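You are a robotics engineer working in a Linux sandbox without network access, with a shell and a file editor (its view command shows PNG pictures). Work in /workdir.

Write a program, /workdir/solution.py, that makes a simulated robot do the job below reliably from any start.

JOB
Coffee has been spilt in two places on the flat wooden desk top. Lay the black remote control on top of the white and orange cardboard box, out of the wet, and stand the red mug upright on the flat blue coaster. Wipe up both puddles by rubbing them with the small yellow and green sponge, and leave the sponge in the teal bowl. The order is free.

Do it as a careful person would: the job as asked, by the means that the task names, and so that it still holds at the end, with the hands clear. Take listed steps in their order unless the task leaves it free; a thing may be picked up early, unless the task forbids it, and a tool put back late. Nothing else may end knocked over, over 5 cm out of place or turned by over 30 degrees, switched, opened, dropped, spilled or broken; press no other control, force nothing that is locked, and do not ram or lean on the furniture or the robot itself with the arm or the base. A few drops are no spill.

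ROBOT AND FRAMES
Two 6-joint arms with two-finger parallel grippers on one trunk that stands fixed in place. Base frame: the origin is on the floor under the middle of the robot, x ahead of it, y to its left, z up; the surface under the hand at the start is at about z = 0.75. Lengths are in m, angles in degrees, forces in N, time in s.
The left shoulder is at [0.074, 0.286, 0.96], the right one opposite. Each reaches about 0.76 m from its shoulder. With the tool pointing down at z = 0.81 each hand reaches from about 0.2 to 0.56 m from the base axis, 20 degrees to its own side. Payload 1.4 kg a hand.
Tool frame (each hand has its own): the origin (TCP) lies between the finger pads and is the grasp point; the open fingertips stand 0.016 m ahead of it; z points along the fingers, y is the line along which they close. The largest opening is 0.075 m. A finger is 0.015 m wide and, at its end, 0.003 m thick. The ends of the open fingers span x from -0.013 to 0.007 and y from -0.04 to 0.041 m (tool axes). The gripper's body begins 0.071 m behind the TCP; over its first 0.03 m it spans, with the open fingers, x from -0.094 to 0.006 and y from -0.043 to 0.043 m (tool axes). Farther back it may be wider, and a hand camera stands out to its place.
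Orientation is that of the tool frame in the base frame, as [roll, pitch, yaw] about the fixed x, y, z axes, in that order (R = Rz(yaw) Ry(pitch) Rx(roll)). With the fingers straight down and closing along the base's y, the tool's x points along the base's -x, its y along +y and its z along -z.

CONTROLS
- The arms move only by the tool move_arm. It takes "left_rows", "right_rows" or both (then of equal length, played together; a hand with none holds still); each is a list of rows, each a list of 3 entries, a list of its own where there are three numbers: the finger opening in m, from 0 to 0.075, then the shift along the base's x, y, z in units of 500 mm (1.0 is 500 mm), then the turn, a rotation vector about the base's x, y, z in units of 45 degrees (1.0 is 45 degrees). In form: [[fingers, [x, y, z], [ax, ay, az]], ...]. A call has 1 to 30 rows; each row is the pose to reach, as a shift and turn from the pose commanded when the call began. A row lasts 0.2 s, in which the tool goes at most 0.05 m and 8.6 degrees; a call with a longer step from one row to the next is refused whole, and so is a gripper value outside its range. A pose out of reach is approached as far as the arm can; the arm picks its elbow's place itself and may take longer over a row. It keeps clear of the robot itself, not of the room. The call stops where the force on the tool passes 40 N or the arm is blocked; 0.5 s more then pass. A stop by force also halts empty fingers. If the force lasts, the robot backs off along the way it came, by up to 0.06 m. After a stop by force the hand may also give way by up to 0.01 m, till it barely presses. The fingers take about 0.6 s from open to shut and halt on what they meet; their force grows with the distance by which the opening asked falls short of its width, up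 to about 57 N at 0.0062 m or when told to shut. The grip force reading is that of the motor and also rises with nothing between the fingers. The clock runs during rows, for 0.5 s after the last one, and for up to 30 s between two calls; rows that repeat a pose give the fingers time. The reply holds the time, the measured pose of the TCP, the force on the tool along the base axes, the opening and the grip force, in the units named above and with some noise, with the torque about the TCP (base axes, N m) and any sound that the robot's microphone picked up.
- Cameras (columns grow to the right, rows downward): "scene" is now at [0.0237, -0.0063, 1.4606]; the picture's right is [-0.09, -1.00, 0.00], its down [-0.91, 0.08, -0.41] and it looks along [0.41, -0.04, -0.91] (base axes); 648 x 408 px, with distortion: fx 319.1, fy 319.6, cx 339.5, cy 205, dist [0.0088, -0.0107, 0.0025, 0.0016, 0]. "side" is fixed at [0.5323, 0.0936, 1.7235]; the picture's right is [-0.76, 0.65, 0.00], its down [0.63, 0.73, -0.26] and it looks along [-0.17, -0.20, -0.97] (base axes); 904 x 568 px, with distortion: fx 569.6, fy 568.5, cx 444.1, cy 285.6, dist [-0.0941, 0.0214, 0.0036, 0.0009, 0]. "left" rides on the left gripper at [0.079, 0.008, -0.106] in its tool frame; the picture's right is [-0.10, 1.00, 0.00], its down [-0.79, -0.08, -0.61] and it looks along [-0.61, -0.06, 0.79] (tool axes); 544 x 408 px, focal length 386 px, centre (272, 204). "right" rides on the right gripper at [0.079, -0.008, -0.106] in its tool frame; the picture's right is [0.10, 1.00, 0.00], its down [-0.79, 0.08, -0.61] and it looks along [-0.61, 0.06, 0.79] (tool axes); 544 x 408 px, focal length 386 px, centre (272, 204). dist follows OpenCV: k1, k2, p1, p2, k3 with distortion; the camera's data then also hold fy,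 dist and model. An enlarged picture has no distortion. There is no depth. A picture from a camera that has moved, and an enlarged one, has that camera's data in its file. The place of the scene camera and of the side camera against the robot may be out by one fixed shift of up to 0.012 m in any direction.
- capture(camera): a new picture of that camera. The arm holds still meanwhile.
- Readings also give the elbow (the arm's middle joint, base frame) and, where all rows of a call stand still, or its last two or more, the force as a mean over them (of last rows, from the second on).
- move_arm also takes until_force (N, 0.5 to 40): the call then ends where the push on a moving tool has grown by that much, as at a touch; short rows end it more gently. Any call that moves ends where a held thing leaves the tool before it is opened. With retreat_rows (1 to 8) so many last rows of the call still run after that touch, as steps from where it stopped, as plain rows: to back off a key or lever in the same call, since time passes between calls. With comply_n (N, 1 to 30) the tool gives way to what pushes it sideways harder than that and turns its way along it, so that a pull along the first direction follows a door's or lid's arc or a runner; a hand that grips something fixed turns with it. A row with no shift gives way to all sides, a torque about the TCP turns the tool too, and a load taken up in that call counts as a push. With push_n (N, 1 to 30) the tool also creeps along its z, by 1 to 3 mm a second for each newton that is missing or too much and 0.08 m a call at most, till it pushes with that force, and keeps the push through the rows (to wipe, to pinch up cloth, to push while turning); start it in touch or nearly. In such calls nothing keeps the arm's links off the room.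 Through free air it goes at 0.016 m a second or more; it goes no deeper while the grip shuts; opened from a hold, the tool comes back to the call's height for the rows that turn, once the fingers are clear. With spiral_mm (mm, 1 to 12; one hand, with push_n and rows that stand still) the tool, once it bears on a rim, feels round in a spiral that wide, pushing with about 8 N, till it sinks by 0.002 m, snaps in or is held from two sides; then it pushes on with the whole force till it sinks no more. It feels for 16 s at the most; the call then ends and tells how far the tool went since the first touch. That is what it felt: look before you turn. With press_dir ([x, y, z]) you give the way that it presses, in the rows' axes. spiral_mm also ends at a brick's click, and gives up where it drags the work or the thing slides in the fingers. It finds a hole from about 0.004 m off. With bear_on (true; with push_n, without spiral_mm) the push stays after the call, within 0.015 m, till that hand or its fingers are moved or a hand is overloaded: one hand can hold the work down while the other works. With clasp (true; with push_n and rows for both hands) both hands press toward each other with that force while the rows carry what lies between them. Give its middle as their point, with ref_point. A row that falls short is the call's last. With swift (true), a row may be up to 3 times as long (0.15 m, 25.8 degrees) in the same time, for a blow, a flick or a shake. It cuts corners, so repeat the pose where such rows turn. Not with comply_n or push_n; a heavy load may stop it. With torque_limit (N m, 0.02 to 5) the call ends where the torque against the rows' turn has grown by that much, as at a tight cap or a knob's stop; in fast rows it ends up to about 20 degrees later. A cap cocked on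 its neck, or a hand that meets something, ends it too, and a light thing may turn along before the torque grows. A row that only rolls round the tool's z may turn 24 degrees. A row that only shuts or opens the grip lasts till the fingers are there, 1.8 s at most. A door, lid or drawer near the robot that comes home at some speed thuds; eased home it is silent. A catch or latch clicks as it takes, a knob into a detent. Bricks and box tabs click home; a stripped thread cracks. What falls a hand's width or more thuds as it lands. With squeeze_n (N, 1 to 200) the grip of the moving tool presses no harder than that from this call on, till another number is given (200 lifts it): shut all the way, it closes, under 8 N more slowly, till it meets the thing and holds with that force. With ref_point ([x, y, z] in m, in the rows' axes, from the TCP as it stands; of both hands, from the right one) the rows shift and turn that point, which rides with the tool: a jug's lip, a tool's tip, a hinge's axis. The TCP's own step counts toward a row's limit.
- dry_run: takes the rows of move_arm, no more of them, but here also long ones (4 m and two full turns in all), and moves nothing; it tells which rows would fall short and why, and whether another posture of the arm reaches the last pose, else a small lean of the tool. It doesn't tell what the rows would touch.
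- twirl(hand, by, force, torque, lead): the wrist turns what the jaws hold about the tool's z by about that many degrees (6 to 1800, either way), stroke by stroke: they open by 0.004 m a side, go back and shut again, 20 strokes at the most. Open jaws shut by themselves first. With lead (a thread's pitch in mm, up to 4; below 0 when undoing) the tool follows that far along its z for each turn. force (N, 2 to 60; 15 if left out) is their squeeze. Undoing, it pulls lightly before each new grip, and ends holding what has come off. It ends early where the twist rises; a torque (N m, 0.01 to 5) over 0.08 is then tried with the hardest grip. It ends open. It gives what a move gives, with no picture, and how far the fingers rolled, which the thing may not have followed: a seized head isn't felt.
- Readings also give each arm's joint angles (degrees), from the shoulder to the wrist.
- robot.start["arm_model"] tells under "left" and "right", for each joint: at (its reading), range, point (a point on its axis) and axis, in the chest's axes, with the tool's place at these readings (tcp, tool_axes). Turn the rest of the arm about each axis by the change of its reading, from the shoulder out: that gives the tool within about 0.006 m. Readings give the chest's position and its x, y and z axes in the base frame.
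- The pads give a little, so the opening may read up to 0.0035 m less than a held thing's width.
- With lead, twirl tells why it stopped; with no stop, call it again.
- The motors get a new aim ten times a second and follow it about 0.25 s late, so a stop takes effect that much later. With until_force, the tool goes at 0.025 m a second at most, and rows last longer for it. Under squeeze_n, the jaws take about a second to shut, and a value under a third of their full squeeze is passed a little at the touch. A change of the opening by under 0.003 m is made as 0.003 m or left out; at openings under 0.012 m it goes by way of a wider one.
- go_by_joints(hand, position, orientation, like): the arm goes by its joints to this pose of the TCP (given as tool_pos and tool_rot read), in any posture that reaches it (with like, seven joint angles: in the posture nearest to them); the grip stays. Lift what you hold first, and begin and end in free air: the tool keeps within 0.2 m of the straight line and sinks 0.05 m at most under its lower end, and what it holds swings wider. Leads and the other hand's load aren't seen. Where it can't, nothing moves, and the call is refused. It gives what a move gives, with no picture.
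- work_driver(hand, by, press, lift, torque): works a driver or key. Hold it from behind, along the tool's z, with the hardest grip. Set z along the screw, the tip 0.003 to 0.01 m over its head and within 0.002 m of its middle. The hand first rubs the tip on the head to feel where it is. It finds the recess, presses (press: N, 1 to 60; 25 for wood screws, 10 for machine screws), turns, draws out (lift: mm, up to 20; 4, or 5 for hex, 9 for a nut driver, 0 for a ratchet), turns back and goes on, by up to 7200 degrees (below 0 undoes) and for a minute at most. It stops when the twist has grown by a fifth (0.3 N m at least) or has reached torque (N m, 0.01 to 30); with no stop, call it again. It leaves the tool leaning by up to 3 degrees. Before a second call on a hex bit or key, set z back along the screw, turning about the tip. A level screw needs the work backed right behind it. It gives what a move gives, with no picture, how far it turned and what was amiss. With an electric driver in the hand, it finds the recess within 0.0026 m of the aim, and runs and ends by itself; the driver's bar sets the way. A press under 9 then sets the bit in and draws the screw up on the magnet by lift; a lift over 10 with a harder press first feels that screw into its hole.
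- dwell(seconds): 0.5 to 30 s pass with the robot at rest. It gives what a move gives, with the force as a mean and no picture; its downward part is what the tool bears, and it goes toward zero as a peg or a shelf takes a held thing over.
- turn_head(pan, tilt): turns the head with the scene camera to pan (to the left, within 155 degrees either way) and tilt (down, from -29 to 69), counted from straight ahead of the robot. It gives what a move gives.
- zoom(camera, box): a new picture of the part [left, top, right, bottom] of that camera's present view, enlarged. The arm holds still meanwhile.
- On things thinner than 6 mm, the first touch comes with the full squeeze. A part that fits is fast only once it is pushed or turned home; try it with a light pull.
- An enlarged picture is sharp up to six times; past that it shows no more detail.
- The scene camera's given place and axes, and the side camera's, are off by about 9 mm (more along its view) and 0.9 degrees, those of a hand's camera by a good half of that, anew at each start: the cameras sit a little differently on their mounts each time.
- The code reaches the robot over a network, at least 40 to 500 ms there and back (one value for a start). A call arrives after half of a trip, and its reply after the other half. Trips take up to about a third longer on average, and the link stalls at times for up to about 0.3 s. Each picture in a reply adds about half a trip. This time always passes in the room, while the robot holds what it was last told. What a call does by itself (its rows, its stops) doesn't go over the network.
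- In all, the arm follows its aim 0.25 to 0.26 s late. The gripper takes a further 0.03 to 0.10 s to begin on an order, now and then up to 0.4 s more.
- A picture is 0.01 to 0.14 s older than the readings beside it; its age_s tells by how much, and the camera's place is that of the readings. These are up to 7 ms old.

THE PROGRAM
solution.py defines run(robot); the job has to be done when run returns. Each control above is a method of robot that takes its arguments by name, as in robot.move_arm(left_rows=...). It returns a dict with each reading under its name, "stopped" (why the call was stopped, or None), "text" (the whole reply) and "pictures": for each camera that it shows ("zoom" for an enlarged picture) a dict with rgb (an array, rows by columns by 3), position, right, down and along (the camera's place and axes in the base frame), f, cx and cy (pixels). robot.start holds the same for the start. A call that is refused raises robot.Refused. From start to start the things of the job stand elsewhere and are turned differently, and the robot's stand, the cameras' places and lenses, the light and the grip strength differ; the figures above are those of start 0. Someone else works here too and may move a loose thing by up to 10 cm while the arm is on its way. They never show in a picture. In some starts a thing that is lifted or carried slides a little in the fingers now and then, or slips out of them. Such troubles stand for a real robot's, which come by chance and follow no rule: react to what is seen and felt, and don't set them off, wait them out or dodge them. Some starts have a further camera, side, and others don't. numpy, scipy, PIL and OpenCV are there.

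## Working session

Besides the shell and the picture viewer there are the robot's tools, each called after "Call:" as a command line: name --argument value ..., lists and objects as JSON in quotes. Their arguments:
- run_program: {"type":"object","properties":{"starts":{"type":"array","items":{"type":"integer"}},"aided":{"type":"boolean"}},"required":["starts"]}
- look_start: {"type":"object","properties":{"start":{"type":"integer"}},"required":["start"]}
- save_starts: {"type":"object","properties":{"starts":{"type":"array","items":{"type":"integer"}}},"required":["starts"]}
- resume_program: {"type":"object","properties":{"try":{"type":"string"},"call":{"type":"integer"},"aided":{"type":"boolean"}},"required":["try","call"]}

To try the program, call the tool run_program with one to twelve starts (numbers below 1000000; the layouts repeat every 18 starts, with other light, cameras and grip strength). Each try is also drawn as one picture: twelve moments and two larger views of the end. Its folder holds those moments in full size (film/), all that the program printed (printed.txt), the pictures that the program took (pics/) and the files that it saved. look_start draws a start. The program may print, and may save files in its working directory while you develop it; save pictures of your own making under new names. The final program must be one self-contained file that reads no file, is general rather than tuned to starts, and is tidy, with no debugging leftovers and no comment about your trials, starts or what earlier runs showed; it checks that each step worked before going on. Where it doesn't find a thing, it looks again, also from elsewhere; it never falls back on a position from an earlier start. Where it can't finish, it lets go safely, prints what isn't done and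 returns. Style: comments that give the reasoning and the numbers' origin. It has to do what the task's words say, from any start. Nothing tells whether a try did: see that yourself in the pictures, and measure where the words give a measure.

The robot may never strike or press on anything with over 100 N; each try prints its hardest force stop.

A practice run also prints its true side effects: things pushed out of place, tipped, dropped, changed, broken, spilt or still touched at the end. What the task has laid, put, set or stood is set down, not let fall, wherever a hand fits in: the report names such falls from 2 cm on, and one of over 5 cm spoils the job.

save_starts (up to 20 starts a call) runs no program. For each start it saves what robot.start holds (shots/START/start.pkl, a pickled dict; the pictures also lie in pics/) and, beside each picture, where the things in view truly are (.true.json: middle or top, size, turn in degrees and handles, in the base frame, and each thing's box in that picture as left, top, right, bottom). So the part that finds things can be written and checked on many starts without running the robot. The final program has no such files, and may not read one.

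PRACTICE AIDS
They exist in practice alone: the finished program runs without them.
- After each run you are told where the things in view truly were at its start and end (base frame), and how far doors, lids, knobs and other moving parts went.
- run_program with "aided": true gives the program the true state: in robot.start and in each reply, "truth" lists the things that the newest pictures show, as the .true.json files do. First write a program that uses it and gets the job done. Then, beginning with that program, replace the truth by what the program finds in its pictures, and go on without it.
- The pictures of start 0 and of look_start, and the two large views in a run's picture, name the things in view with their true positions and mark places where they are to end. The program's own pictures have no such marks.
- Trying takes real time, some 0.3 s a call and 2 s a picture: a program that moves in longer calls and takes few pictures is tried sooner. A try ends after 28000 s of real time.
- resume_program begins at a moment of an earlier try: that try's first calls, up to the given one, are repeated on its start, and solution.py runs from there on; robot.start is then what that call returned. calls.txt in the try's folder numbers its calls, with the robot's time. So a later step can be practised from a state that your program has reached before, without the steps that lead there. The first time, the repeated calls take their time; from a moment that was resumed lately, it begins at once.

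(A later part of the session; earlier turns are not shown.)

```bash
cd /workdir; cat src/c_arm.py src/d_desk.py
```

```text
# ------------------------------------------------------------------------------ the arms

@dataclass(frozen=True)
class Pose:
    """A place of the TCP. The fingers point down, leaning forward by tilt toward heading."""
    pos: np.ndarray
    heading: float
    tilt: float

    @property
    def axes(self):
        return turn(self.heading * UP) @ turn([0, -self.tilt, 0]) @ np.diag([-1.0, 1.0, -1.0])

    def shifted(self, shift):
        return replace(self, pos=self.pos + shift)

    def at_height(self, z):
        return replace(self, pos=np.r_[self.pos[:2], z])


@dataclass(frozen=True)
class Hold:
    """How a thing sits in the fingers."""
    name: str
    shape: Shape
    foot: np.ndarray           # from the TCP: ahead along the heading, to the left, up
    yaw: float                 # from the heading
    tilt: float
    opening: float             # of the fingers before taking it and after letting go
    aside: float = 0.0         # how far to the left of the grip the open fingers come down

    def thing_at(self, pose):
        return Thing(self.shape, pose.pos + turn(pose.heading * UP) @ self.foot, pose.heading + self.yaw)

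    def pose_for(self, foot, heading):
        return Pose(foot - turn(heading * UP) @ self.foot, heading, self.tilt)


# A finger, measured in the hands' own pictures: at each z of the tool, the x of its
# slanted edge and its thickness. Its straight edge lies at x = 0.006.
FINGER_Z = np.array([0.016, 0.008, 0.0, -0.010, -0.020, -0.030, -0.040, -0.055])
FINGER_X = np.array([-0.0046, -0.0126, -0.0193, -0.0257, -0.0322, -0.0385, -0.047, -0.066])
FINGER_THICK = np.array([0.0027, 0.0033, 0.0042, 0.0055, 0.0087, 0.013, 0.017, 0.021])
TIP_DROP = 0.016               # the fingertips lie this far below the TCP, at any tilt used here
WRIST_LINK = 0.074
LEAST_BEND = 22.0              # with a straighter elbow, neither place nor force is read truly
# Folded up, the hand meets its own upper arm: the wrist's pitch, and the most that the elbow
# may then read (both in degrees, as dry_run tells them).
FOLD = ((-24, -5, 16, 20, 27, 35, 49, 73, 88), (175, 169, 163, 157, 151, 145, 139, 133, 130))


def finger(side, width):
    """Corner points of one finger in the tool's axes."""
    return np.array([(x, side * (width / 2 + out), z)
                     for z, slant, thick in zip(FINGER_Z, FINGER_X, FINGER_THICK)
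                     for x in (0.006, slant) for out in (0.0, thick)])


def finger_edges(width):
    """The lines along which a hand's camera sees the fingers end, in the tool's axes."""
    lines = []
    for side in (-1, 1):
        z = np.linspace(0.014, -0.022, 20)
        lines.append(np.c_[np.interp(-z, -FINGER_Z, FINGER_X), np.full(20, side * width / 2), z])
        z = np.linspace(0.015, -0.038, 24)
        lines.append(np.c_[np.interp(-z, [-0.016, 0.0], [0.004, 0.006]),
                           side * (width / 2 + np.interp(-z, -FINGER_Z, FINGER_THICK)), z])
        lines.append(np.array([(0.003, side * (width / 2 + out), 0.016) for out in (0.0008, 0.002)]))
    return lines


class Arm:
    """One arm: its reach, its soft joints and its hand's camera."""

    def __init__(self, robot, side):
        self.robot, self.side = robot, side
        self.outward = 1.0 if side == "left" else -1.0
        model = robot.start["arm_model"][side]
        joints = np.array(model["point"]) + robot.start["chest position"]
        self.base, shoulder, _, elbow, wrist = joints[:5]
        self.shoulder_z, self.shoulder_out = shoulder[2], level_gap(shoulder, self.base)
        self.upper, self.fore = np.linalg.norm(elbow - shoulder), np.linalg.norm(wrist - elbow)
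        self.read(robot.start)
        # Rows count from the pose last commanded, so that pose is kept as the aim. The trim
        # is how far the aim has to lie off the wanted pose to make up for sag and friction.
        self.aim_pos, self.aim_axes = self.pos, self.axes
        self.pose = Pose(self.pos, bearing(-self.axes[:, 0]), 0.0)
        self.trim_pos, self.trim_turn = np.zeros(3), np.zeros(3)
        self.opening = OPEN
        self.gains = white_balance(robot.start["pictures"][side]["rgb"])
        self.mount = np.zeros(6)       # error of the camera's mount: shift (m) and turn (degrees)
        self.offset = np.zeros(3)      # where this hand finds things, less where the head sees them
        self.load = None               # the Hold of what it has taken up
        self.taken_from = None

    def read(self, reply):
        self.pos = np.array(reply[self.side + "_tool_pos"], float)
        self.axes = Rotation.from_euler("xyz", reply[self.side + "_tool_rot"], degrees=True).as_matrix()
        self.width = reply[self.side + "_width"]
        self.squeeze = reply[self.side + "_gripper_force"]
        self.elbow = np.array(reply[self.side + "_elbow"], float)

    # -- reach and room

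    def wrist(self, pos, axes):
        """The wrist's pitch joint, the way from it toward the hand, and the way the arm points."""
        # From the arm model: the last two axes cross here, WRIST_LINK beyond the pitch joint.
        centre = pos + axes @ (-0.044, 0.0, -0.166)
        out = along(bearing(centre - self.base))
        link = out * (axes[:, 2] @ out) + UP * axes[2, 2]
        link /= np.linalg.norm(link)
        return centre - WRIST_LINK * link, link, out

    def drawn_in(self, pos, axes):
        """The place, drawn toward the shoulder if need be so that the elbow stays bent."""
        wrist, _, out = self.wrist(pos, axes)
        longest_squared = (self.upper ** 2 + self.fore ** 2
                           + 2 * self.upper * self.fore * np.cos(np.radians(LEAST_BEND)))
        farthest = self.shoulder_out + np.sqrt(longest_squared - (wrist[2] - self.shoulder_z) ** 2)
        return pos - out * max((wrist - self.base) @ out - farthest, 0.0)

    def posture(self, pose):
        """The margin (degrees) to the nearest end of a joint, and balls (x, y, z, r) round the wrist."""
        axes = pose.axes
        wrist, link, out = self.wrist(pose.pos, axes)
        centre, across = wrist + WRIST_LINK * link, np.cross(UP, out)
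        ahead, high = (wrist - self.base) @ out - self.shoulder_out, wrist[2] - self.shoulder_z
        cosine = (ahead ** 2 + high ** 2 - self.upper ** 2 - self.fore ** 2) / (2 * self.upper * self.fore)
        bend = np.arccos(np.clip(cosine, -1, 1))
        lift = np.arctan2(ahead, high) - np.arctan2(self.fore * np.sin(bend),
                                                    self.upper + self.fore * np.cos(bend))
        elbow = np.degrees(bend) + 13.75                   # the elbow reads 13.75 when straight
        pitch = 180 - np.degrees(np.arctan2(link @ out, -link[2]) + lift) - elbow
        front = np.cross(link, across)
        roll = np.degrees(np.arctan2(axes[:, 1] @ front, axes[:, 1] @ np.cross(front, axes[:, 2])))
        sway = np.degrees(np.arcsin(axes[:, 2] @ across))
        # Near full stretch a degree of the elbow is worth under a millimetre of reach, so it counts half.
        margin = min((np.degrees(bend) - LEAST_BEND) / 2, np.interp(pitch, *FOLD) - elbow, 88 - abs(pitch),
                     88 - abs(sway), 118 - abs(roll), 88 + np.degrees(lift),
                     (level_gap(centre, self.base) - 0.10) * 500)
        balls = np.array([np.r_[centre, 0.035], np.r_[centre + 0.055 * front, 0.037], np.r_[wrist, 0.045]])
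        return margin, balls

    def body(self, pose, width):
        """The hand and wrist at a pose as balls (x, y, z, r): (fingers, all the rest)."""
        fingers = np.vstack([finger(-1, width), finger(1, width)])
        rest = np.array([(x, y, -0.076, 0.005) for x in (0.006, -0.094) for y in (-0.043, 0.043)]
                        + [(x, 0.008 * self.outward, -0.117, r)
                           for x, r in ((0.0, 0.01), (0.03, 0.008), (0.055, 0.008), (0.081, 0.017))])
        axes = pose.axes
        rest[:, :3] = rest[:, :3] @ axes.T + pose.pos
        return (np.c_[fingers @ axes.T + pose.pos, np.zeros(len(fingers))],
                np.vstack([rest, self.posture(pose)[1]]))

    def hide_in(self, view):
        """Mark the arm where it stands in the way of the head's camera."""
        fingers, rest = self.body(self.pose, self.width)
        hand, camera, (centre, front, wrist) = rest[:4], rest[4:8], rest[8:]
        elbow = np.r_[self.elbow, 0.055]
        shoulder = np.r_[self.base[:2], self.shoulder_z, 0.06]
        ring = np.array([along(yaw) for yaw in range(0, 360, 30)]) @ view.axes.T
        for part in (fingers[:32], fingers[32:], camera, [*hand, centre, front],
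                     [front, wrist], [wrist, elbow], [elbow, shoulder]):
            view.hide(np.vstack([ball[:3] + (ball[3] + 0.008) * ring for ball in part]) - self.offset, 0)

    def facing(self, pos, heading):
        """The heading, counted so that it lies within half a turn of the arm's own direction."""
        own = bearing(pos - self.base)
        return own + wrap(heading - own)

    def polar(self, pose):
        """A pose as the arm sees it: its swing, radius and height, its heading from the swing, its tilt."""
        swing = bearing(pose.pos - self.base)
        return np.array([swing, level_gap(pose.pos, self.base), pose.pos[2], pose.heading - swing, pose.tilt])

    def from_polar(self, swing, radius, z, heading, tilt):
        return Pose(self.base + radius * along(swing), swing + heading, tilt).at_height(z)

    def course(self, start, end, pace):
        """Poses about pace metres apart that lead to the end. They swing round the shoulder, and so stay in reach."""
        turning = np.hypot(end.heading - start.heading, end.tilt - start.tilt)
        rows = int(max(np.linalg.norm(end.pos - start.pos) / pace, turning / min(pace * 300, 7.0))) + 1
        return [self.from_polar(*mix) for mix in np.linspace(self.polar(start), self.polar(end), rows + 1)[1:]]

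    # -- moving

    def play(self, poses):
        """Command poses, one a row, with the trim added."""
        trim = turn(self.trim_turn)
        aims = [(self.drawn_in(pose.pos + self.trim_pos, trim @ pose.axes), trim @ pose.axes) for pose in poses]
        for _ in range(60):
            # Short calls keep every row's turn well below half a turn, where it would be ambiguous.
            aims = self.within_limits(aims)
            aims = aims[self.send(aims[:20]):]
            if not aims:
                self.pose = poses[-1]
                return
        self.halt("it is stopped again and again")

    def within_limits(self, aims):
        """The same way, with rows put in where a step is over the robot's 0.05 m or 8.6 degrees."""
        rows, last = [], (self.aim_pos, self.aim_axes)
        for pos, axes in aims:
            twist = turn_between(last[1], axes)
            parts = int(max(np.linalg.norm(pos - last[0]) / 0.048, np.linalg.norm(twist) / 8.2)) + 1
            rows += [(last[0] + (pos - last[0]) * k / parts, turn(twist * k / parts) @ last[1])
                     for k in range(1, parts + 1)]
            last = pos, axes
        return rows

    def send(self, aims):
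        """One call of the robot. Returns how many of the rows are done."""
        rows = [[float(self.opening), ((pos - self.aim_pos) / 0.5).tolist(),
                 (turn_between(self.aim_axes, axes) / 45).tolist()] for pos, axes in aims]
        try:
            reply = self.robot.move_arm(**{self.side + "_rows": rows})
        except self.robot.Refused as refusal:
            self.halt(refusal)
        self.read(reply)
        stop = reply["stopped"] or ("out of reach" if "out of reach" in reply["text"] else None)
        if not stop:
            self.aim_pos, self.aim_axes = aims[-1]
            return len(aims)
        # After a stop, or a row that fell short, the robot takes the place that it got to as its command.
        came_from = self.aim_pos
        self.aim_pos, self.aim_axes = self.pos, self.axes
        row = re.search(r"row (\d+)", stop)
        # A soft thing that gives in the grip can pass for lost; the grip itself knows better.
        if row and "left the tool" in stop and (self.holds() or self.opening > self.width + 0.003):
            return int(row.group(1)) - 1
        if "blocked" in stop and len(aims) > 1:            # don't stay leaning on whatever it is
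            back = came_from - self.pos
            self.send([(self.pos + back * min(0.04 / (np.linalg.norm(back) + 1e-6), 1.0), self.axes)])
        self.halt(stop)

    def halt(self, reason):
        self.pose = Pose(self.pos, self.facing(self.pos, bearing(self.axes[:, 1]) - 90),
                         np.degrees(np.arccos(np.clip(-self.axes[2, 2], -1, 1))))
        self.drop_trim()
        raise Setback(f"the {self.side} arm was stopped: {reason}")

    def check_aim(self):
        """Empty and in free air the hand rests within 8 mm of its aim; if not, the aim was lost track of."""
        if np.linalg.norm(self.pos - self.aim_pos) > 0.008:
            self.aim_pos, self.aim_axes = self.pos, self.axes
            self.play([self.pose])

    def carried(self):
        """The held thing, where the head should see it by the readings."""
        return self.load.thing_at(replace(self.pose, pos=self.pos - self.offset))

    def holds(self):
        """Whether the fingers press on something: empty, they shut fully or read next to no force."""
        return self.width > 0.003 and self.squeeze > 2.0

    def move(self, end, pace=0.03):
        self.play(self.course(self.pose, end, pace))

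    def make_up(self):
        """The soft joints stop short of the aim, most of all under a load; add what is missing to the trim."""
        self.trim_pos = self.trim_pos + self.pose.pos - self.pos
        self.trim_turn = self.trim_turn + turn_between(self.axes, self.pose.axes)
        self.play([self.pose])

    def sink(self, floor, press, step):
        """Go straight down to a height, or until something bears the hand. Returns whether it does.

        All joints keep turning the same way, so their friction drags the hand by the same
        amount at each step; making up for it keeps the hand on its line within a millimetre.
        The force reading is mostly that friction, but the arm is a spring of about 0.45 N/mm.
        Friction alone holds the hand above its aim by 16 mm per metre of reach at the most,
        so a lag that exceeds this by press (m) tells of a touch.
        """
        most = 0.016 * level_gap(self.pos, self.base) + press
        while self.pos[2] > floor + 0.001:
            self.trim_pos = self.trim_pos + np.clip(self.pose.pos - self.pos, -0.008, 0.008) * (1, 1, 0)
            self.play([self.pose.shifted(-np.clip(self.pos[2] - floor, 0.002, step) * UP)])
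            lag = self.pos - self.aim_pos
            if lag[2] > most or np.linalg.norm(lag[:2]) > 0.024:
                return True
        return False

    def relax(self, press):
        """Aim at the very place where the hand is, so that it doesn't spring when it lets go."""
        self.drop_trim()
        self.play([replace(self.pose, pos=self.pos - press * UP)])

    def drop_trim(self):
        self.trim_pos, self.trim_turn = np.zeros(3), np.zeros(3)

    def set_opening(self, opening):
        self.opening = opening
        self.play([self.pose] * 2)

    # -- the hand's camera

    def take(self):
        return View(self.robot.capture(camera=self.side)["pictures"][self.side], self.gains)

    def look(self, lean=(0.0, 0.0, 0.0)):
        """A picture from the hand, with the fingers marked and its mount and lean put right."""
        view = self.take()
        view.pos = view.pos + view.axes @ self.mount[:3]
        view.axes = view.axes @ turn(self.mount[3:])
        for side in (-1, 1):
            points = finger(side, self.width) @ self.axes.T + self.pos
            view.hide(points[:20], 5)
            view.hide(points[16:], 5)
        view.pos, view.axes = self.pos + turn(lean) @ (view.pos - self.pos), turn(lean) @ view.axes
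        return view

    def calibrate(self, shots):
        """Find how the camera sits on its mount, from where the open fingers show in its pictures.

        A shot is (view, TCP, tool axes). The fingers stay put while the background changes,
        so the mean of the pictures' edges shows them alone.
        """
        view, pos, axes = shots[0]
        lines = [(line @ axes.T + pos - view.pos) @ view.axes for line in finger_edges(OPEN)]
        logs = [cv2.GaussianBlur(np.log(shot[0].rgb.astype(np.float32) + 12), (0, 0), 1.0) for shot in shots]

        def shown(points, shift):
            moved = points - shift
            return moved[..., :2] / moved[..., 2:] * view.f + view.centre

        def contrast(spots, normals):
            steps = [np.linalg.norm(pick(log, spots + 1.5 * normals) - pick(log, spots - 1.5 * normals), axis=-1)
                     for log in logs]
            return np.mean(np.tanh(np.array(steps) / 0.5), axis=0)

        tangents = np.vstack([np.gradient(shown(line, 0.0), axis=0) for line in lines])
        normals = tangents[:, ::-1] * (1, -1) / np.linalg.norm(tangents, axis=1, keepdims=True)
        points = np.vstack(lines)
        # The mount is out by about 3 mm across the view and 6 mm along it: search four times as far.
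        across = np.arange(-0.012, 0.0121, 0.0008)
        best, best_score = np.zeros(3), -1.0
        for depth in np.arange(-0.026, 0.0261, 0.0015):
            shifts = np.array([(x, y, depth) for x in across for y in across])
            score = contrast(shown(points, shifts[:, None]), normals).mean(axis=1)
            if score.max() > best_score:
                best, best_score = shifts[score.argmax()], score.max()
        edges, strength = trace_edges(contrast, shown(points, best), normals, 3.0)
        spread = np.array([0.004, 0.004, 0.008, 0.3, 0.3, 0.3])

        def misses(state):
            mount = state * spread
            miss = ((shown((points - mount[:3]) @ turn(mount[3:]), 0.0) - edges) * normals).sum(axis=1)
            return np.r_[strength * softened(miss, 1.5), state]

        self.mount = least_squares(misses, np.r_[best, 0, 0, 0] / spread).x * spread
        return best_score



# ------------------------------------------------------------------------------ the desk

SURE = 0.4                     # a thing counts as found where this much of its outline is borne out
NAMES = {"mug", "coaster", "remote", "box", "sponge", "bowl", "wallet"}
SPONGE_IN_BOWL = 0.012         # the bowl's curved wall keeps the sponge this high above the desk
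SEATED = 0.05                  # with its middle less than this inside the rim, an end of the sponge lies on it
# The robot's own black platform ends at x = 0.15 and stands up to 0.12 m above the desk.
PLATFORM = Thing(Shape("", 0.60, 0.96, 0.12, 0.001), np.array([-0.15, 0.0, DESK_Z]))


class Desk:
    """The things and the coffee, as the head's camera sees them."""

    def __init__(self, robot, arms):
        self.robot, self.arms = robot, arms
        self.nearer = 0.0      # how much nearer to the desk the camera is than it reads
        self.things = {}
        self.puddles = []      # each as points on the desk, as it was before any wiping
        robot.turn_head(pan=0.0, tilt=58.0)
        self.whole = View(robot.capture(camera="scene")["pictures"]["scene"])
        ahead = self.whole.cover(np.array([(x, y, DESK_Z) for x in (0.3, 0.75) for y in (-0.25, 0.1)]))
        self.gains = white_balance(self.whole.rgb[ahead > 0])

    def picture(self, middle, reach):
        """An enlarged picture of what lies within reach (m) of a point, with the arms marked."""
        half = reach * self.whole.scale(middle) * self.whole.size / self.whole.size[1]
        half = np.minimum(half, self.whole.size / 2)
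        centre = np.clip(self.whole.project(middle), half, self.whole.size - half)
        box = [int(round(edge)) for edge in np.r_[centre - half, centre + half]]
        view = View(self.robot.zoom(camera="scene", box=box)["pictures"]["zoom"], self.gains)
        view.pos = view.pos + self.nearer * self.whole.axes[:, 2]
        view.hide(PLATFORM.corners() + (0.025, 0, 0))
        for arm in self.arms:
            arm.hide_in(view)
        return view

    def overview(self):
        return self.picture(np.array([0.46, -0.02, DESK_Z]), 0.29)

    def calibrate(self):
        """The camera's distance is out by up to 3 cm, which the size of box and bowl shows."""
        view = self.overview()
        misses = []
        for shape, z in ((BOX, MAT_Z), (BOWL, DESK_Z)):
            sized = refine(view, find(view, shape, z), rise=0.02)[0]
            if sized.support > 0.6:
                misses.append((sized.foot[2] - z) / -self.whole.axes[2, 2])
        self.nearer = float(np.clip(np.mean(misses), -0.04, 0.04)) if misses else 0.0

    def sight(self, view):
        """The things that a picture shows, by name, and the names of those whose last place it shows empty."""
        found, gone = {}, set()

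        def note(name, *fits):
            best, kept = max(fits, key=lambda thing: thing.support), None
            if name in self.things and self.things[name].support:
                # Partly hidden, a thing can fit wrongly. So it stays where it was unless clearly more
                # speaks for another place, and much more if the little that shows of it still fits
                # or that place is farther than anybody moves it.
                kept = refine(view, self.things[name], slack=0.0, twist=0.0)[0]
                fits_still = kept.support > 0.65 * min(3 * share_in_view(view, kept), 1.0)
                is_far = level_gap(best.foot, kept.foot) > 0.13
                needed = max(borne_out(view, kept) + 0.1, 0.6 * fits_still, 0.5 * is_far)
                if kept.support > 0.65 or borne_out(view, best) < needed:
                    best = kept
            if best.support > SURE:
                found[name] = best
            elif kept and kept.support < 0.25 and share_in_view(view, kept) > 0.6:
                gone.add(name)
            return found.get(name, self.things.get(name))

        def lies_on(fit, base, z):
            return base and base.covers(in_line(view, fit, z).foot)

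        def placed(fit):
            """Remote and sponge are so low that what shows in line with box or bowl must lie there."""
            for base, z in ((box, MAT_Z + BOX.height), (bowl, DESK_Z + SPONGE_IN_BOWL)):
                if lies_on(fit, base, z):
                    return at_level(view, fit, z)
            return fit

        box, bowl = note("box", find(view, BOX, MAT_Z)), note("bowl", find(view, BOWL, DESK_Z))
        note("wallet", find(view, WALLET, DESK_Z))
        remotes = [find(view, REMOTE, DESK_Z, placed)]
        if "box" in found:     # there a large dark patch can only be the remote, even if the mat hides an edge
            dark = (view.val < 0.3) * (view.sat < 0.4) * view.cover(box.place(BOX.ring(BOX.height)))
            remotes += [seek(view, Thing(REMOTE, np.r_[patch.mean(axis=0)[:2], box.top]), 0.024)
                        for patch in blobs(view, dark, box.top + REMOTE.height / 2, 2e-3)]
            remotes = [fit for fit in remotes if fit.foot[2] >= box.top and fit.support > SURE] or remotes
        remote = note("remote", *remotes)
        if "remote" in found and remote.foot[2] > MAT_Z:           # lying on the box, it hides much of its outline
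            view.hide(remote.corners())
            box = note("box", find(view, BOX, MAT_Z))
        sponge = note("sponge", *(find(view, shape, DESK_Z, placed) for shape in (SPONGE, SPONGE_ON_EDGE)))
        if bowl and ("sponge" not in found or bowl.covers(sponge.foot)):
            # The bowl's wall mirrors the sponge and so blurs its outline; there its colour has to tell.
            for patch in blobs(view, view.evidence("foam"), bowl.top, 2.5e-3):
                if bowl.covers(patch.mean(axis=0), SEATED):
                    found["sponge"] = Thing(SPONGE, bowl.foot + SPONGE_IN_BOWL * UP)
        mug = refine(view, find_handle(view, find(view, MUG, MAT_Z)))[0]
        mug = note("mug", mug, placed(mug))                        # it may also stand behind the box
        for name in {"mug", "box"} & set(found):
            view.hide(found[name].corners())
        coaster = note("coaster", find(view, COASTER, MAT_Z))
        if "mug" in found and lies_on(mug, coaster, MAT_Z + COASTER.height) and mug.foot[2] < coaster.top:
            found["mug"] = in_line(view, mug, coaster.top)
        return found, gone

    def survey(self, view=None, names=NAMES, by_head=True):
        """Look the desk over. What is hidden keeps its last place; returns the names of what shows."""
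        view = view or self.overview()
        for arm in self.arms:
            if arm.load:
                view.hide(arm.carried().balls()[:, :3], 6)
                names = names - {arm.load.name}
        found, gone = self.sight(view)
        self.things = {name: thing for name, thing in self.things.items() if name not in gone & names}
        # What only a hand has seen is left without support, so that the head won't take it for gone.
        self.things.update({name: replace(found[name], support=found[name].support * by_head)
                            for name in names & set(found)})
        return names & set(found)

    def place_of(self, name):
        if name not in self.things:
            raise Setback(f"the {name} is gone from its place")
        return self.things[name]

    def has_changed(self, arm):
        """Whether a new survey shows something moved, or gone from its place, that may now be in a hand's way."""
        near = {name: thing for name, thing in self.things.items() if level_gap(thing.foot, arm.pos) < 0.28}
        self.survey()
        return any(name not in self.things or level_gap(was.foot, self.things[name].foot) > 0.012
                   for name, was in near.items())

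    def bare(self, view):
        """The picture with all things marked, so that only the open desk is left."""
        for thing in self.things.values():
            view.hide(thing.balls()[:, :3], 4)
        return view

    def find_puddles(self, view):
        """Make the puddles up to two, from the patches of coffee colour that have pale wood all round them."""
        rated = []
        for patch in blobs(self.bare(view), view.evidence("coffee"), DESK_Z, 4e-4, 0.015):
            middle = patch.mean(axis=0)
            ring = view.project(middle + (np.ptp(patch, axis=0).max() / 2 + 0.012)
                                * np.array([along(yaw) for yaw in range(0, 360, 10)]))
            wood = view.sees(ring) & (pick(view.sat, ring) < 0.4) & (pick(view.val, ring) > 0.3)
            if wood.mean() > 0.5 and all(level_gap(middle, known.mean(axis=0)) > 0.06 for known in self.puddles):
                rated.append((wood.mean() * len(patch), patch))
        self.puddles = (self.puddles + [patch for _, patch in sorted(rated, key=lambda entry: -entry[0])])[:2]

    def still_wet(self, puddle):
        """The points round a puddle's place that show coffee, down to a thin film."""
        middle = puddle.mean(axis=0)
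        view = self.bare(self.picture(middle, 0.09))
        near = view.cover(puddle, int(0.03 * view.scale(middle))) > 0
        # The wood's own saturation varies by 0.1; a puddle adds 0.5 to it, a drop or a film less.
        tinted = (view.sat > np.median(view.sat[near]) + 0.15) & (view.hue > 14) & (view.hue < 45)
        patches = blobs(view, tinted & near, DESK_Z, 8e-6)
        return np.vstack(patches + [np.zeros((0, 3))])
```

```bash
cd /workdir; cat src/e_plan.py; cat dev/z_topple.py
```

```text
# ------------------------------------------------------------------------------ finding room

# A microphone hangs from a boom over the far left of the desk, at the height of the wrist. It is
# ahead of this point, to its left and above it: by up to 0.15 m, depending on where the robot stands.
MICROPHONE, MICROPHONE_SPREAD = np.array([0.47, 0.12, 1.05]), 0.15

# A hand first looks at a thing from where this point of the tool's axes lies 45 mm beyond the
# thing's near end: it then shows whole. The second look is from just over the grasp.
LOOK_AT = np.array([-0.035, 0.0, 0.13])
NEAR_LOOK = 0.040              # the fingertips are then still 17 mm above the thing


def holds_for(name, thing):
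    """The ways to take a thing, each with what speaks against it (0 is best)."""
    shape = thing.shape
    if name == "mug":
        # It is wider than the fingers open, so they pinch its wall just under the rim. The coaster
        # is only reached with the hand leaning far forward, which also keeps the wrist under the
        # microphone. Held by its left wall, the mug stays in view of the head.
        return [(Hold(name, shape, np.array([-0.003, -side * 0.037, 0.011 - shape.height]), yaw, tilt, 0.05),
                 abs(tilt - 56) / 100 + 0.3 * (side < 0))
                for side in (1, -1) for tilt in (56, 50, 42, 34) for yaw in range(0, 360, 10)]
    # The others are taken across. At a tilt of 25 the hand's camera sees them best.
    turns = list(itertools.product((0, 180), range(5, 45, 5)))
    if name == "sponge":
        # By its upper 23 mm, so that the fingertips stay clear while it rubs. Close to the
        # robot's platform there may only be room to take it beyond its middle.
        return [(Hold(name, shape, np.array([-beyond, 0.0, 0.023 - shape.height - TIP_DROP]), yaw, tilt, OPEN),
                 abs(tilt - 25) / 100 + 15 * beyond) for yaw, tilt in turns for beyond in (0.0, 0.02)]
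    # The remote with the fingertips down on the desk. Where the box stands close by, the finger
    # on that side comes down close to the remote, or short of its middle and so past the box's corner.
    return [(Hold(name, shape, np.array([short, 0.0, -TIP_DROP]), yaw, tilt, 0.066, aside),
             abs(tilt - 25) / 100 + 20 * abs(aside) + 120 * short ** 2)
            for yaw, tilt in turns for aside in (0.0, -0.004, 0.004) for short in (0.0, 0.025, 0.045)]


class Planner:
    """Rates poses of one arm among the things as they now stand, all in that arm's own readings."""

    def __init__(self, arm, desk, without=()):
        self.arm = arm
        without = set(without) | ({arm.load.name} if arm.load else set())
        self.obstacles = [thing.shifted(arm.offset) for name, thing in desk.things.items() if name not in without]
        # By dry_run, the robot refuses to come within 27 mm of its platform.
        self.obstacles.append(PLATFORM.shifted((0.027, 0.0, 0.02)))

    def room(self, pose, width, hold=None):
        """Least distance of the hand, and of what it holds, from the obstacles."""
        balls = np.vstack(self.arm.body(pose, width) + ((hold.thing_at(pose).balls(),) if hold else ()))
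        return min((thing.gap(balls[:, :3]) - balls[:, 3]).min() for thing in self.obstacles)

    def rate(self, pose, width, hold=None):
        """1 with 2 cm of room and 15 degrees to spare in every joint; under 0 it can't be done.

        The hand's model is generous, so up to 5 mm of overlap mean a brush at the worst.
        """
        reach = self.arm.posture(pose)[0] / 15
        return reach if reach < 0 else min(reach, (self.room(pose, width, hold) + 0.005) / 0.025, 1.0)

    def grasp_pose(self, hold, thing):
        heading = self.arm.facing(thing.foot, thing.yaw - hold.yaw)
        return hold.pose_for(thing.foot + hold.aside * along(heading + 90), heading)

    def rate_grasp(self, hold, thing):
        pose = self.grasp_pose(hold, thing)
        rating = self.rate(pose, hold.opening)
        if rating > 0 and thing.shape is MUG:
            rating = min(rating, thing.handle_gap(self.arm.body(pose, hold.opening)[0][:, :3]).min() / 0.02)
        return rating

    def look_pose(self, hold, thing):
        """A pose that looks at a thing from as steeply above as reach and room allow."""
        heading = self.grasp_pose(hold, thing).heading
        point = thing.foot + thing.shape.height / 2 * UP - max(thing.shape.length / 2 - 0.045, 0) * along(heading)
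        poses = [Pose(point, heading, tilt) for tilt in (10, 20, 30, 40)]
        return max((pose.shifted(-pose.axes @ LOOK_AT) for pose in poses),
                   key=lambda pose: min(self.rate(pose, hold.opening), 0.7) - 10 * self.overhead(pose) - pose.tilt / 500)

    def best_place(self, hold, foot, yaw=None):
        """The best way to set a held thing down at a place, lying about along yaw if given.

        Returns its rating, what speaks against it, and the pose (None if there is no way).
        """
        own = bearing(foot - self.arm.base)
        if yaw is None:
            headings = [(own + off, abs(off - 10) / 300) for off in range(-60, 61, 10)]
        else:
            headings = [(self.arm.facing(foot, yaw + end + off - hold.yaw), abs(off) / 70)
                        for end in (0, 180) for off in range(-30, 31, 10)]
        best = (-np.inf, 0.0, None)
        for heading, against in headings:
            pose = hold.pose_for(foot, heading)
            raised = pose.shifted(0.045 * UP)              # as when the hand comes and leaves
            rating = min(self.rate(pose, hold.opening, hold), self.arm.posture(raised)[0] / 8)
            against += 2 * self.overhead(raised)
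            if rating > 0 and rating - against > best[0] - best[1]:
                best = (rating, against, pose)
        return best

    def overhead(self, pose):
        """The risk, from 0 to 1, that the wrist meets the microphone."""
        balls = self.arm.posture(pose)[1]
        return np.clip((balls[:, :3] + balls[:, 3:] - MICROPHONE) / MICROPHONE_SPREAD, 0, 1).prod(axis=1).max()

    def raised(self, poses, margin):
        """The course with each pose as low as the things under it allow, and no slope over 45 degrees."""
        arm = self.arm
        heights = np.full(len(poses), min(poses[0].pos[2], poses[-1].pos[2]))
        heights[[0, -1]] = poses[0].pos[2], poses[-1].pos[2]
        for k, pose in enumerate(poses):
            while heights[k] < 1.02 and self.room(pose.at_height(heights[k]), arm.width, arm.load) < margin:
                heights[k] += 0.008
        way = np.cumsum([level_gap(a.pos, b.pos) for a, b in zip(poses[:1] + poses, poses)])
        heights = (heights - np.abs(way[:, None] - way)).max(axis=1)
        return [pose.at_height(z) for pose, z in zip(poses, heights)]

    def way_to(self, end, margin, pace):
        """A course to above the end: direct, or round by a point where that keeps off microphone and joint ends."""
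        arm, start = self.arm, self.arm.pose

        def rated(*corners):
            poses = [start]
            for corner in corners:
                poses += arm.course(poses[-1], corner, pace)
            poses = self.raised(poses, margin)
            risk = sum(self.overhead(pose) ** 2 + 0.1 * max(3 - arm.posture(pose)[0], 0) for pose in poses)
            return risk + 0.001 * len(poses), risk, poses

        options = [rated(end)]
        if options[0][1] > 0.001:
            ends = np.array([arm.polar(start), arm.polar(end)])
            for swing in np.linspace(ends[:, 0].min() - 15, ends[:, 0].max(), 5):
                for radius in (0.30, 0.43, 0.56):
                    via = arm.from_polar(swing, radius, 0.0, 0.0, 0.0).pos
                    before, after = level_gap(start.pos, via), level_gap(via, end.pos)
                    mix = (after * ends[0] + before * ends[1]) / (before + after)
                    options.append(rated(arm.from_polar(swing, radius, *mix[2:]), end))
        return min(options, key=lambda option: option[0])[2]

    def strokes(self, hold, wet):
        """Poses for rubbing a wet patch: from side to side, working back toward the robot.

        Pushed ahead, the sponge digs in, as the wrist gives way downward; sideways it slides.
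        It trails the aim by up to 15 mm, so its middle is sent right to the patch's sides.
        """
        middle = (wet.min(axis=0) + wet.max(axis=0)) / 2
        best = (-np.inf, None)
        for off in range(-60, 61, 15):
            heading = bearing(middle - self.arm.base) + off
            frame = turn(heading * UP)
            own = (wet - middle) @ frame
            low, high = own.min(axis=0), own.max(axis=0)
            ahead = (low[0] + high[0]) / 2 + max((high[0] - low[0]) / 2 - 0.025, 0.008) * np.linspace(1, -1, 7)
            sides = (low[1] + high[1]) / 2 + max((high[1] - low[1]) / 2 + 0.005, 0.028) * (-1.0) ** np.arange(7)
            poses, cut = [], 0.0
            for spot in np.c_[ahead, sides, np.zeros(7)] @ frame.T:
                # A stroke is cut short where it would come within 1 cm of something.
                for share in np.linspace(1, 0, 11):
                    pose = hold.pose_for(middle + share * spot, heading)
                    if self.rate(pose, self.arm.width, hold) > 0.6:
                        break
                poses.append(pose)
                cut += 1 - share
            rating = min(self.rate(pose, self.arm.width, hold) for pose in poses) - cut - abs(off) / 200
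            if rating > best[0]:
                best = (rating, poses)
        return best[1]


def latest_mug(R):
    for n,k,r in R.log[::-1]:
        for t in (r.get('truth') or []) if isinstance(r,dict) else []:
            if t['name']=='mug': return t
def ways(job,arm,pivot,push,back,high,sweep):
    pl=job.planner(arm,'mug'); R=np.hypot(back,high); a0=np.degrees(np.arctan2(high,back)); out=[]
    for tilt in (-20,-10,0,45,56):
        lead=0.006 if tilt<=0 else 0.014; dz=0.002 if tilt<=0 else -0.003
        pts=[pivot-(back+0.03)*along(push)+high*UP]+[pivot-R*np.cos(np.radians(a))*along(push)+R*np.sin(np.radians(a))*UP for a in np.linspace(a0,a0+sweep,10)]
        h=arm.facing(pivot,push if tilt>0 else push+180)
        poses=[Pose(p-lead*along(push)+dz*UP,h,tilt) for p in pts]
        r=min(pl.rate(p,0.03) for p in poses)-4*max(pl.overhead(p) for p in poses)
        out.append((r,poses))
    return out
def do(job,arm,poses):
    arm.opening=0.03
    job.travel(arm,poses[0].shifted(0.03*UP)); arm.move(poses[0],0.012); arm.make_up()
    for p in poses[1:]:
        arm.move(p,0.008)
    arm.move(arm.pose.shifted(0.03*UP),0.012)
    job.clear_away(arm)
def run(robot):
    R=Rec(robot); rng=np.random.default_rng(int(abs(robot.start['pictures']['scene']['rgb'].sum())%100000))
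    try:
        job=Job(R); job.look_over(); arm=job.left
        try: job.close_in(arm,job.choose_hold(arm,'mug',[(job.planner(arm,'mug','coaster'),job.desk.things['coaster'].foot+.014*UP,None)]))
        except Setback as e: print(e)
        job.clear_away(arm); job.desk.survey(); t=latest_mug(R)
        head=job.desk.things['mug'].foot-(np.array(t['centre'])-0.019*along(t['yaw'])); head[2]=0
        for cycle in range(3):
            job.desk.survey(); t=latest_mug(R)
            if t['tilt']<10:
                c=np.r_[t['centre'][:2],MAT_Z]-0.019*along(t['yaw'])+head; opts=[]
                others=[x for n,x in job.desk.things.items() if n!='mug']
                for phi in rng.uniform(-180,180,40):
                    body=Thing(Shape('',.11,.09,.078,.001),c+0.09*along(phi),phi)
                    if abs(wrap(phi-t['yaw']))<50 or abs(wrap(phi+180-t['yaw']))<45 or body.foot[0]<0.285+0.0 or min(o.gap(body.balls()[:,:3]).min() for o in others)<0: continue
                    r,poses=max(ways(job,arm,c+arm.offset+0.039*along(phi),phi,0.075,0.08,52),key=lambda o:o[0])
                    if r>0.2: opts.append((phi,poses)); break
                if not opts: print('no way to topple'); return
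                do(job,arm,opts[0][1]); job.desk.overview(); t=latest_mug(R); print('toppled toward',round(opts[0][0]),t['centre'],t['yaw'],t['tilt'],'tilt',opts[0][1][0].tilt)
            if not 70<t['tilt']<110: continue
            job.desk.picture(np.array(t['centre']),0.12); R.note('fallen',t)
            c,hd=np.array(t['centre']),np.array(t['handles'][0])
            phi=t['yaw']+90*np.sign((hd-c)@along(t['yaw']+90)); c=c-0.019/0.053*((hd-c)@along(t['yaw']))*along(t['yaw']); c[2]=MAT_Z
            job.desk.things['mug']=Thing(Shape('',.095,.078,.078,.001),c+head,phi)
            opts=ways(job,arm,c+head+arm.offset-0.0475*along(phi),phi+180,0.095,0.074,62)
            r,poses=max(opts,key=lambda o:min(o[0],0.5)+0.1*rng.random())
            if r<0: print('no way to right',round(phi)); return
            do(job,arm,poses); job.desk.things.pop('mug'); job.desk.overview(); t=latest_mug(R); print('  RIGHTED' if t['tilt']<10 else '  FAILED',round(phi),'tilt',poses[0].tilt,t['centre'],t['yaw'],t['tilt'])
    except Setback as e: print('setback',e)
    finally: R.save()
```

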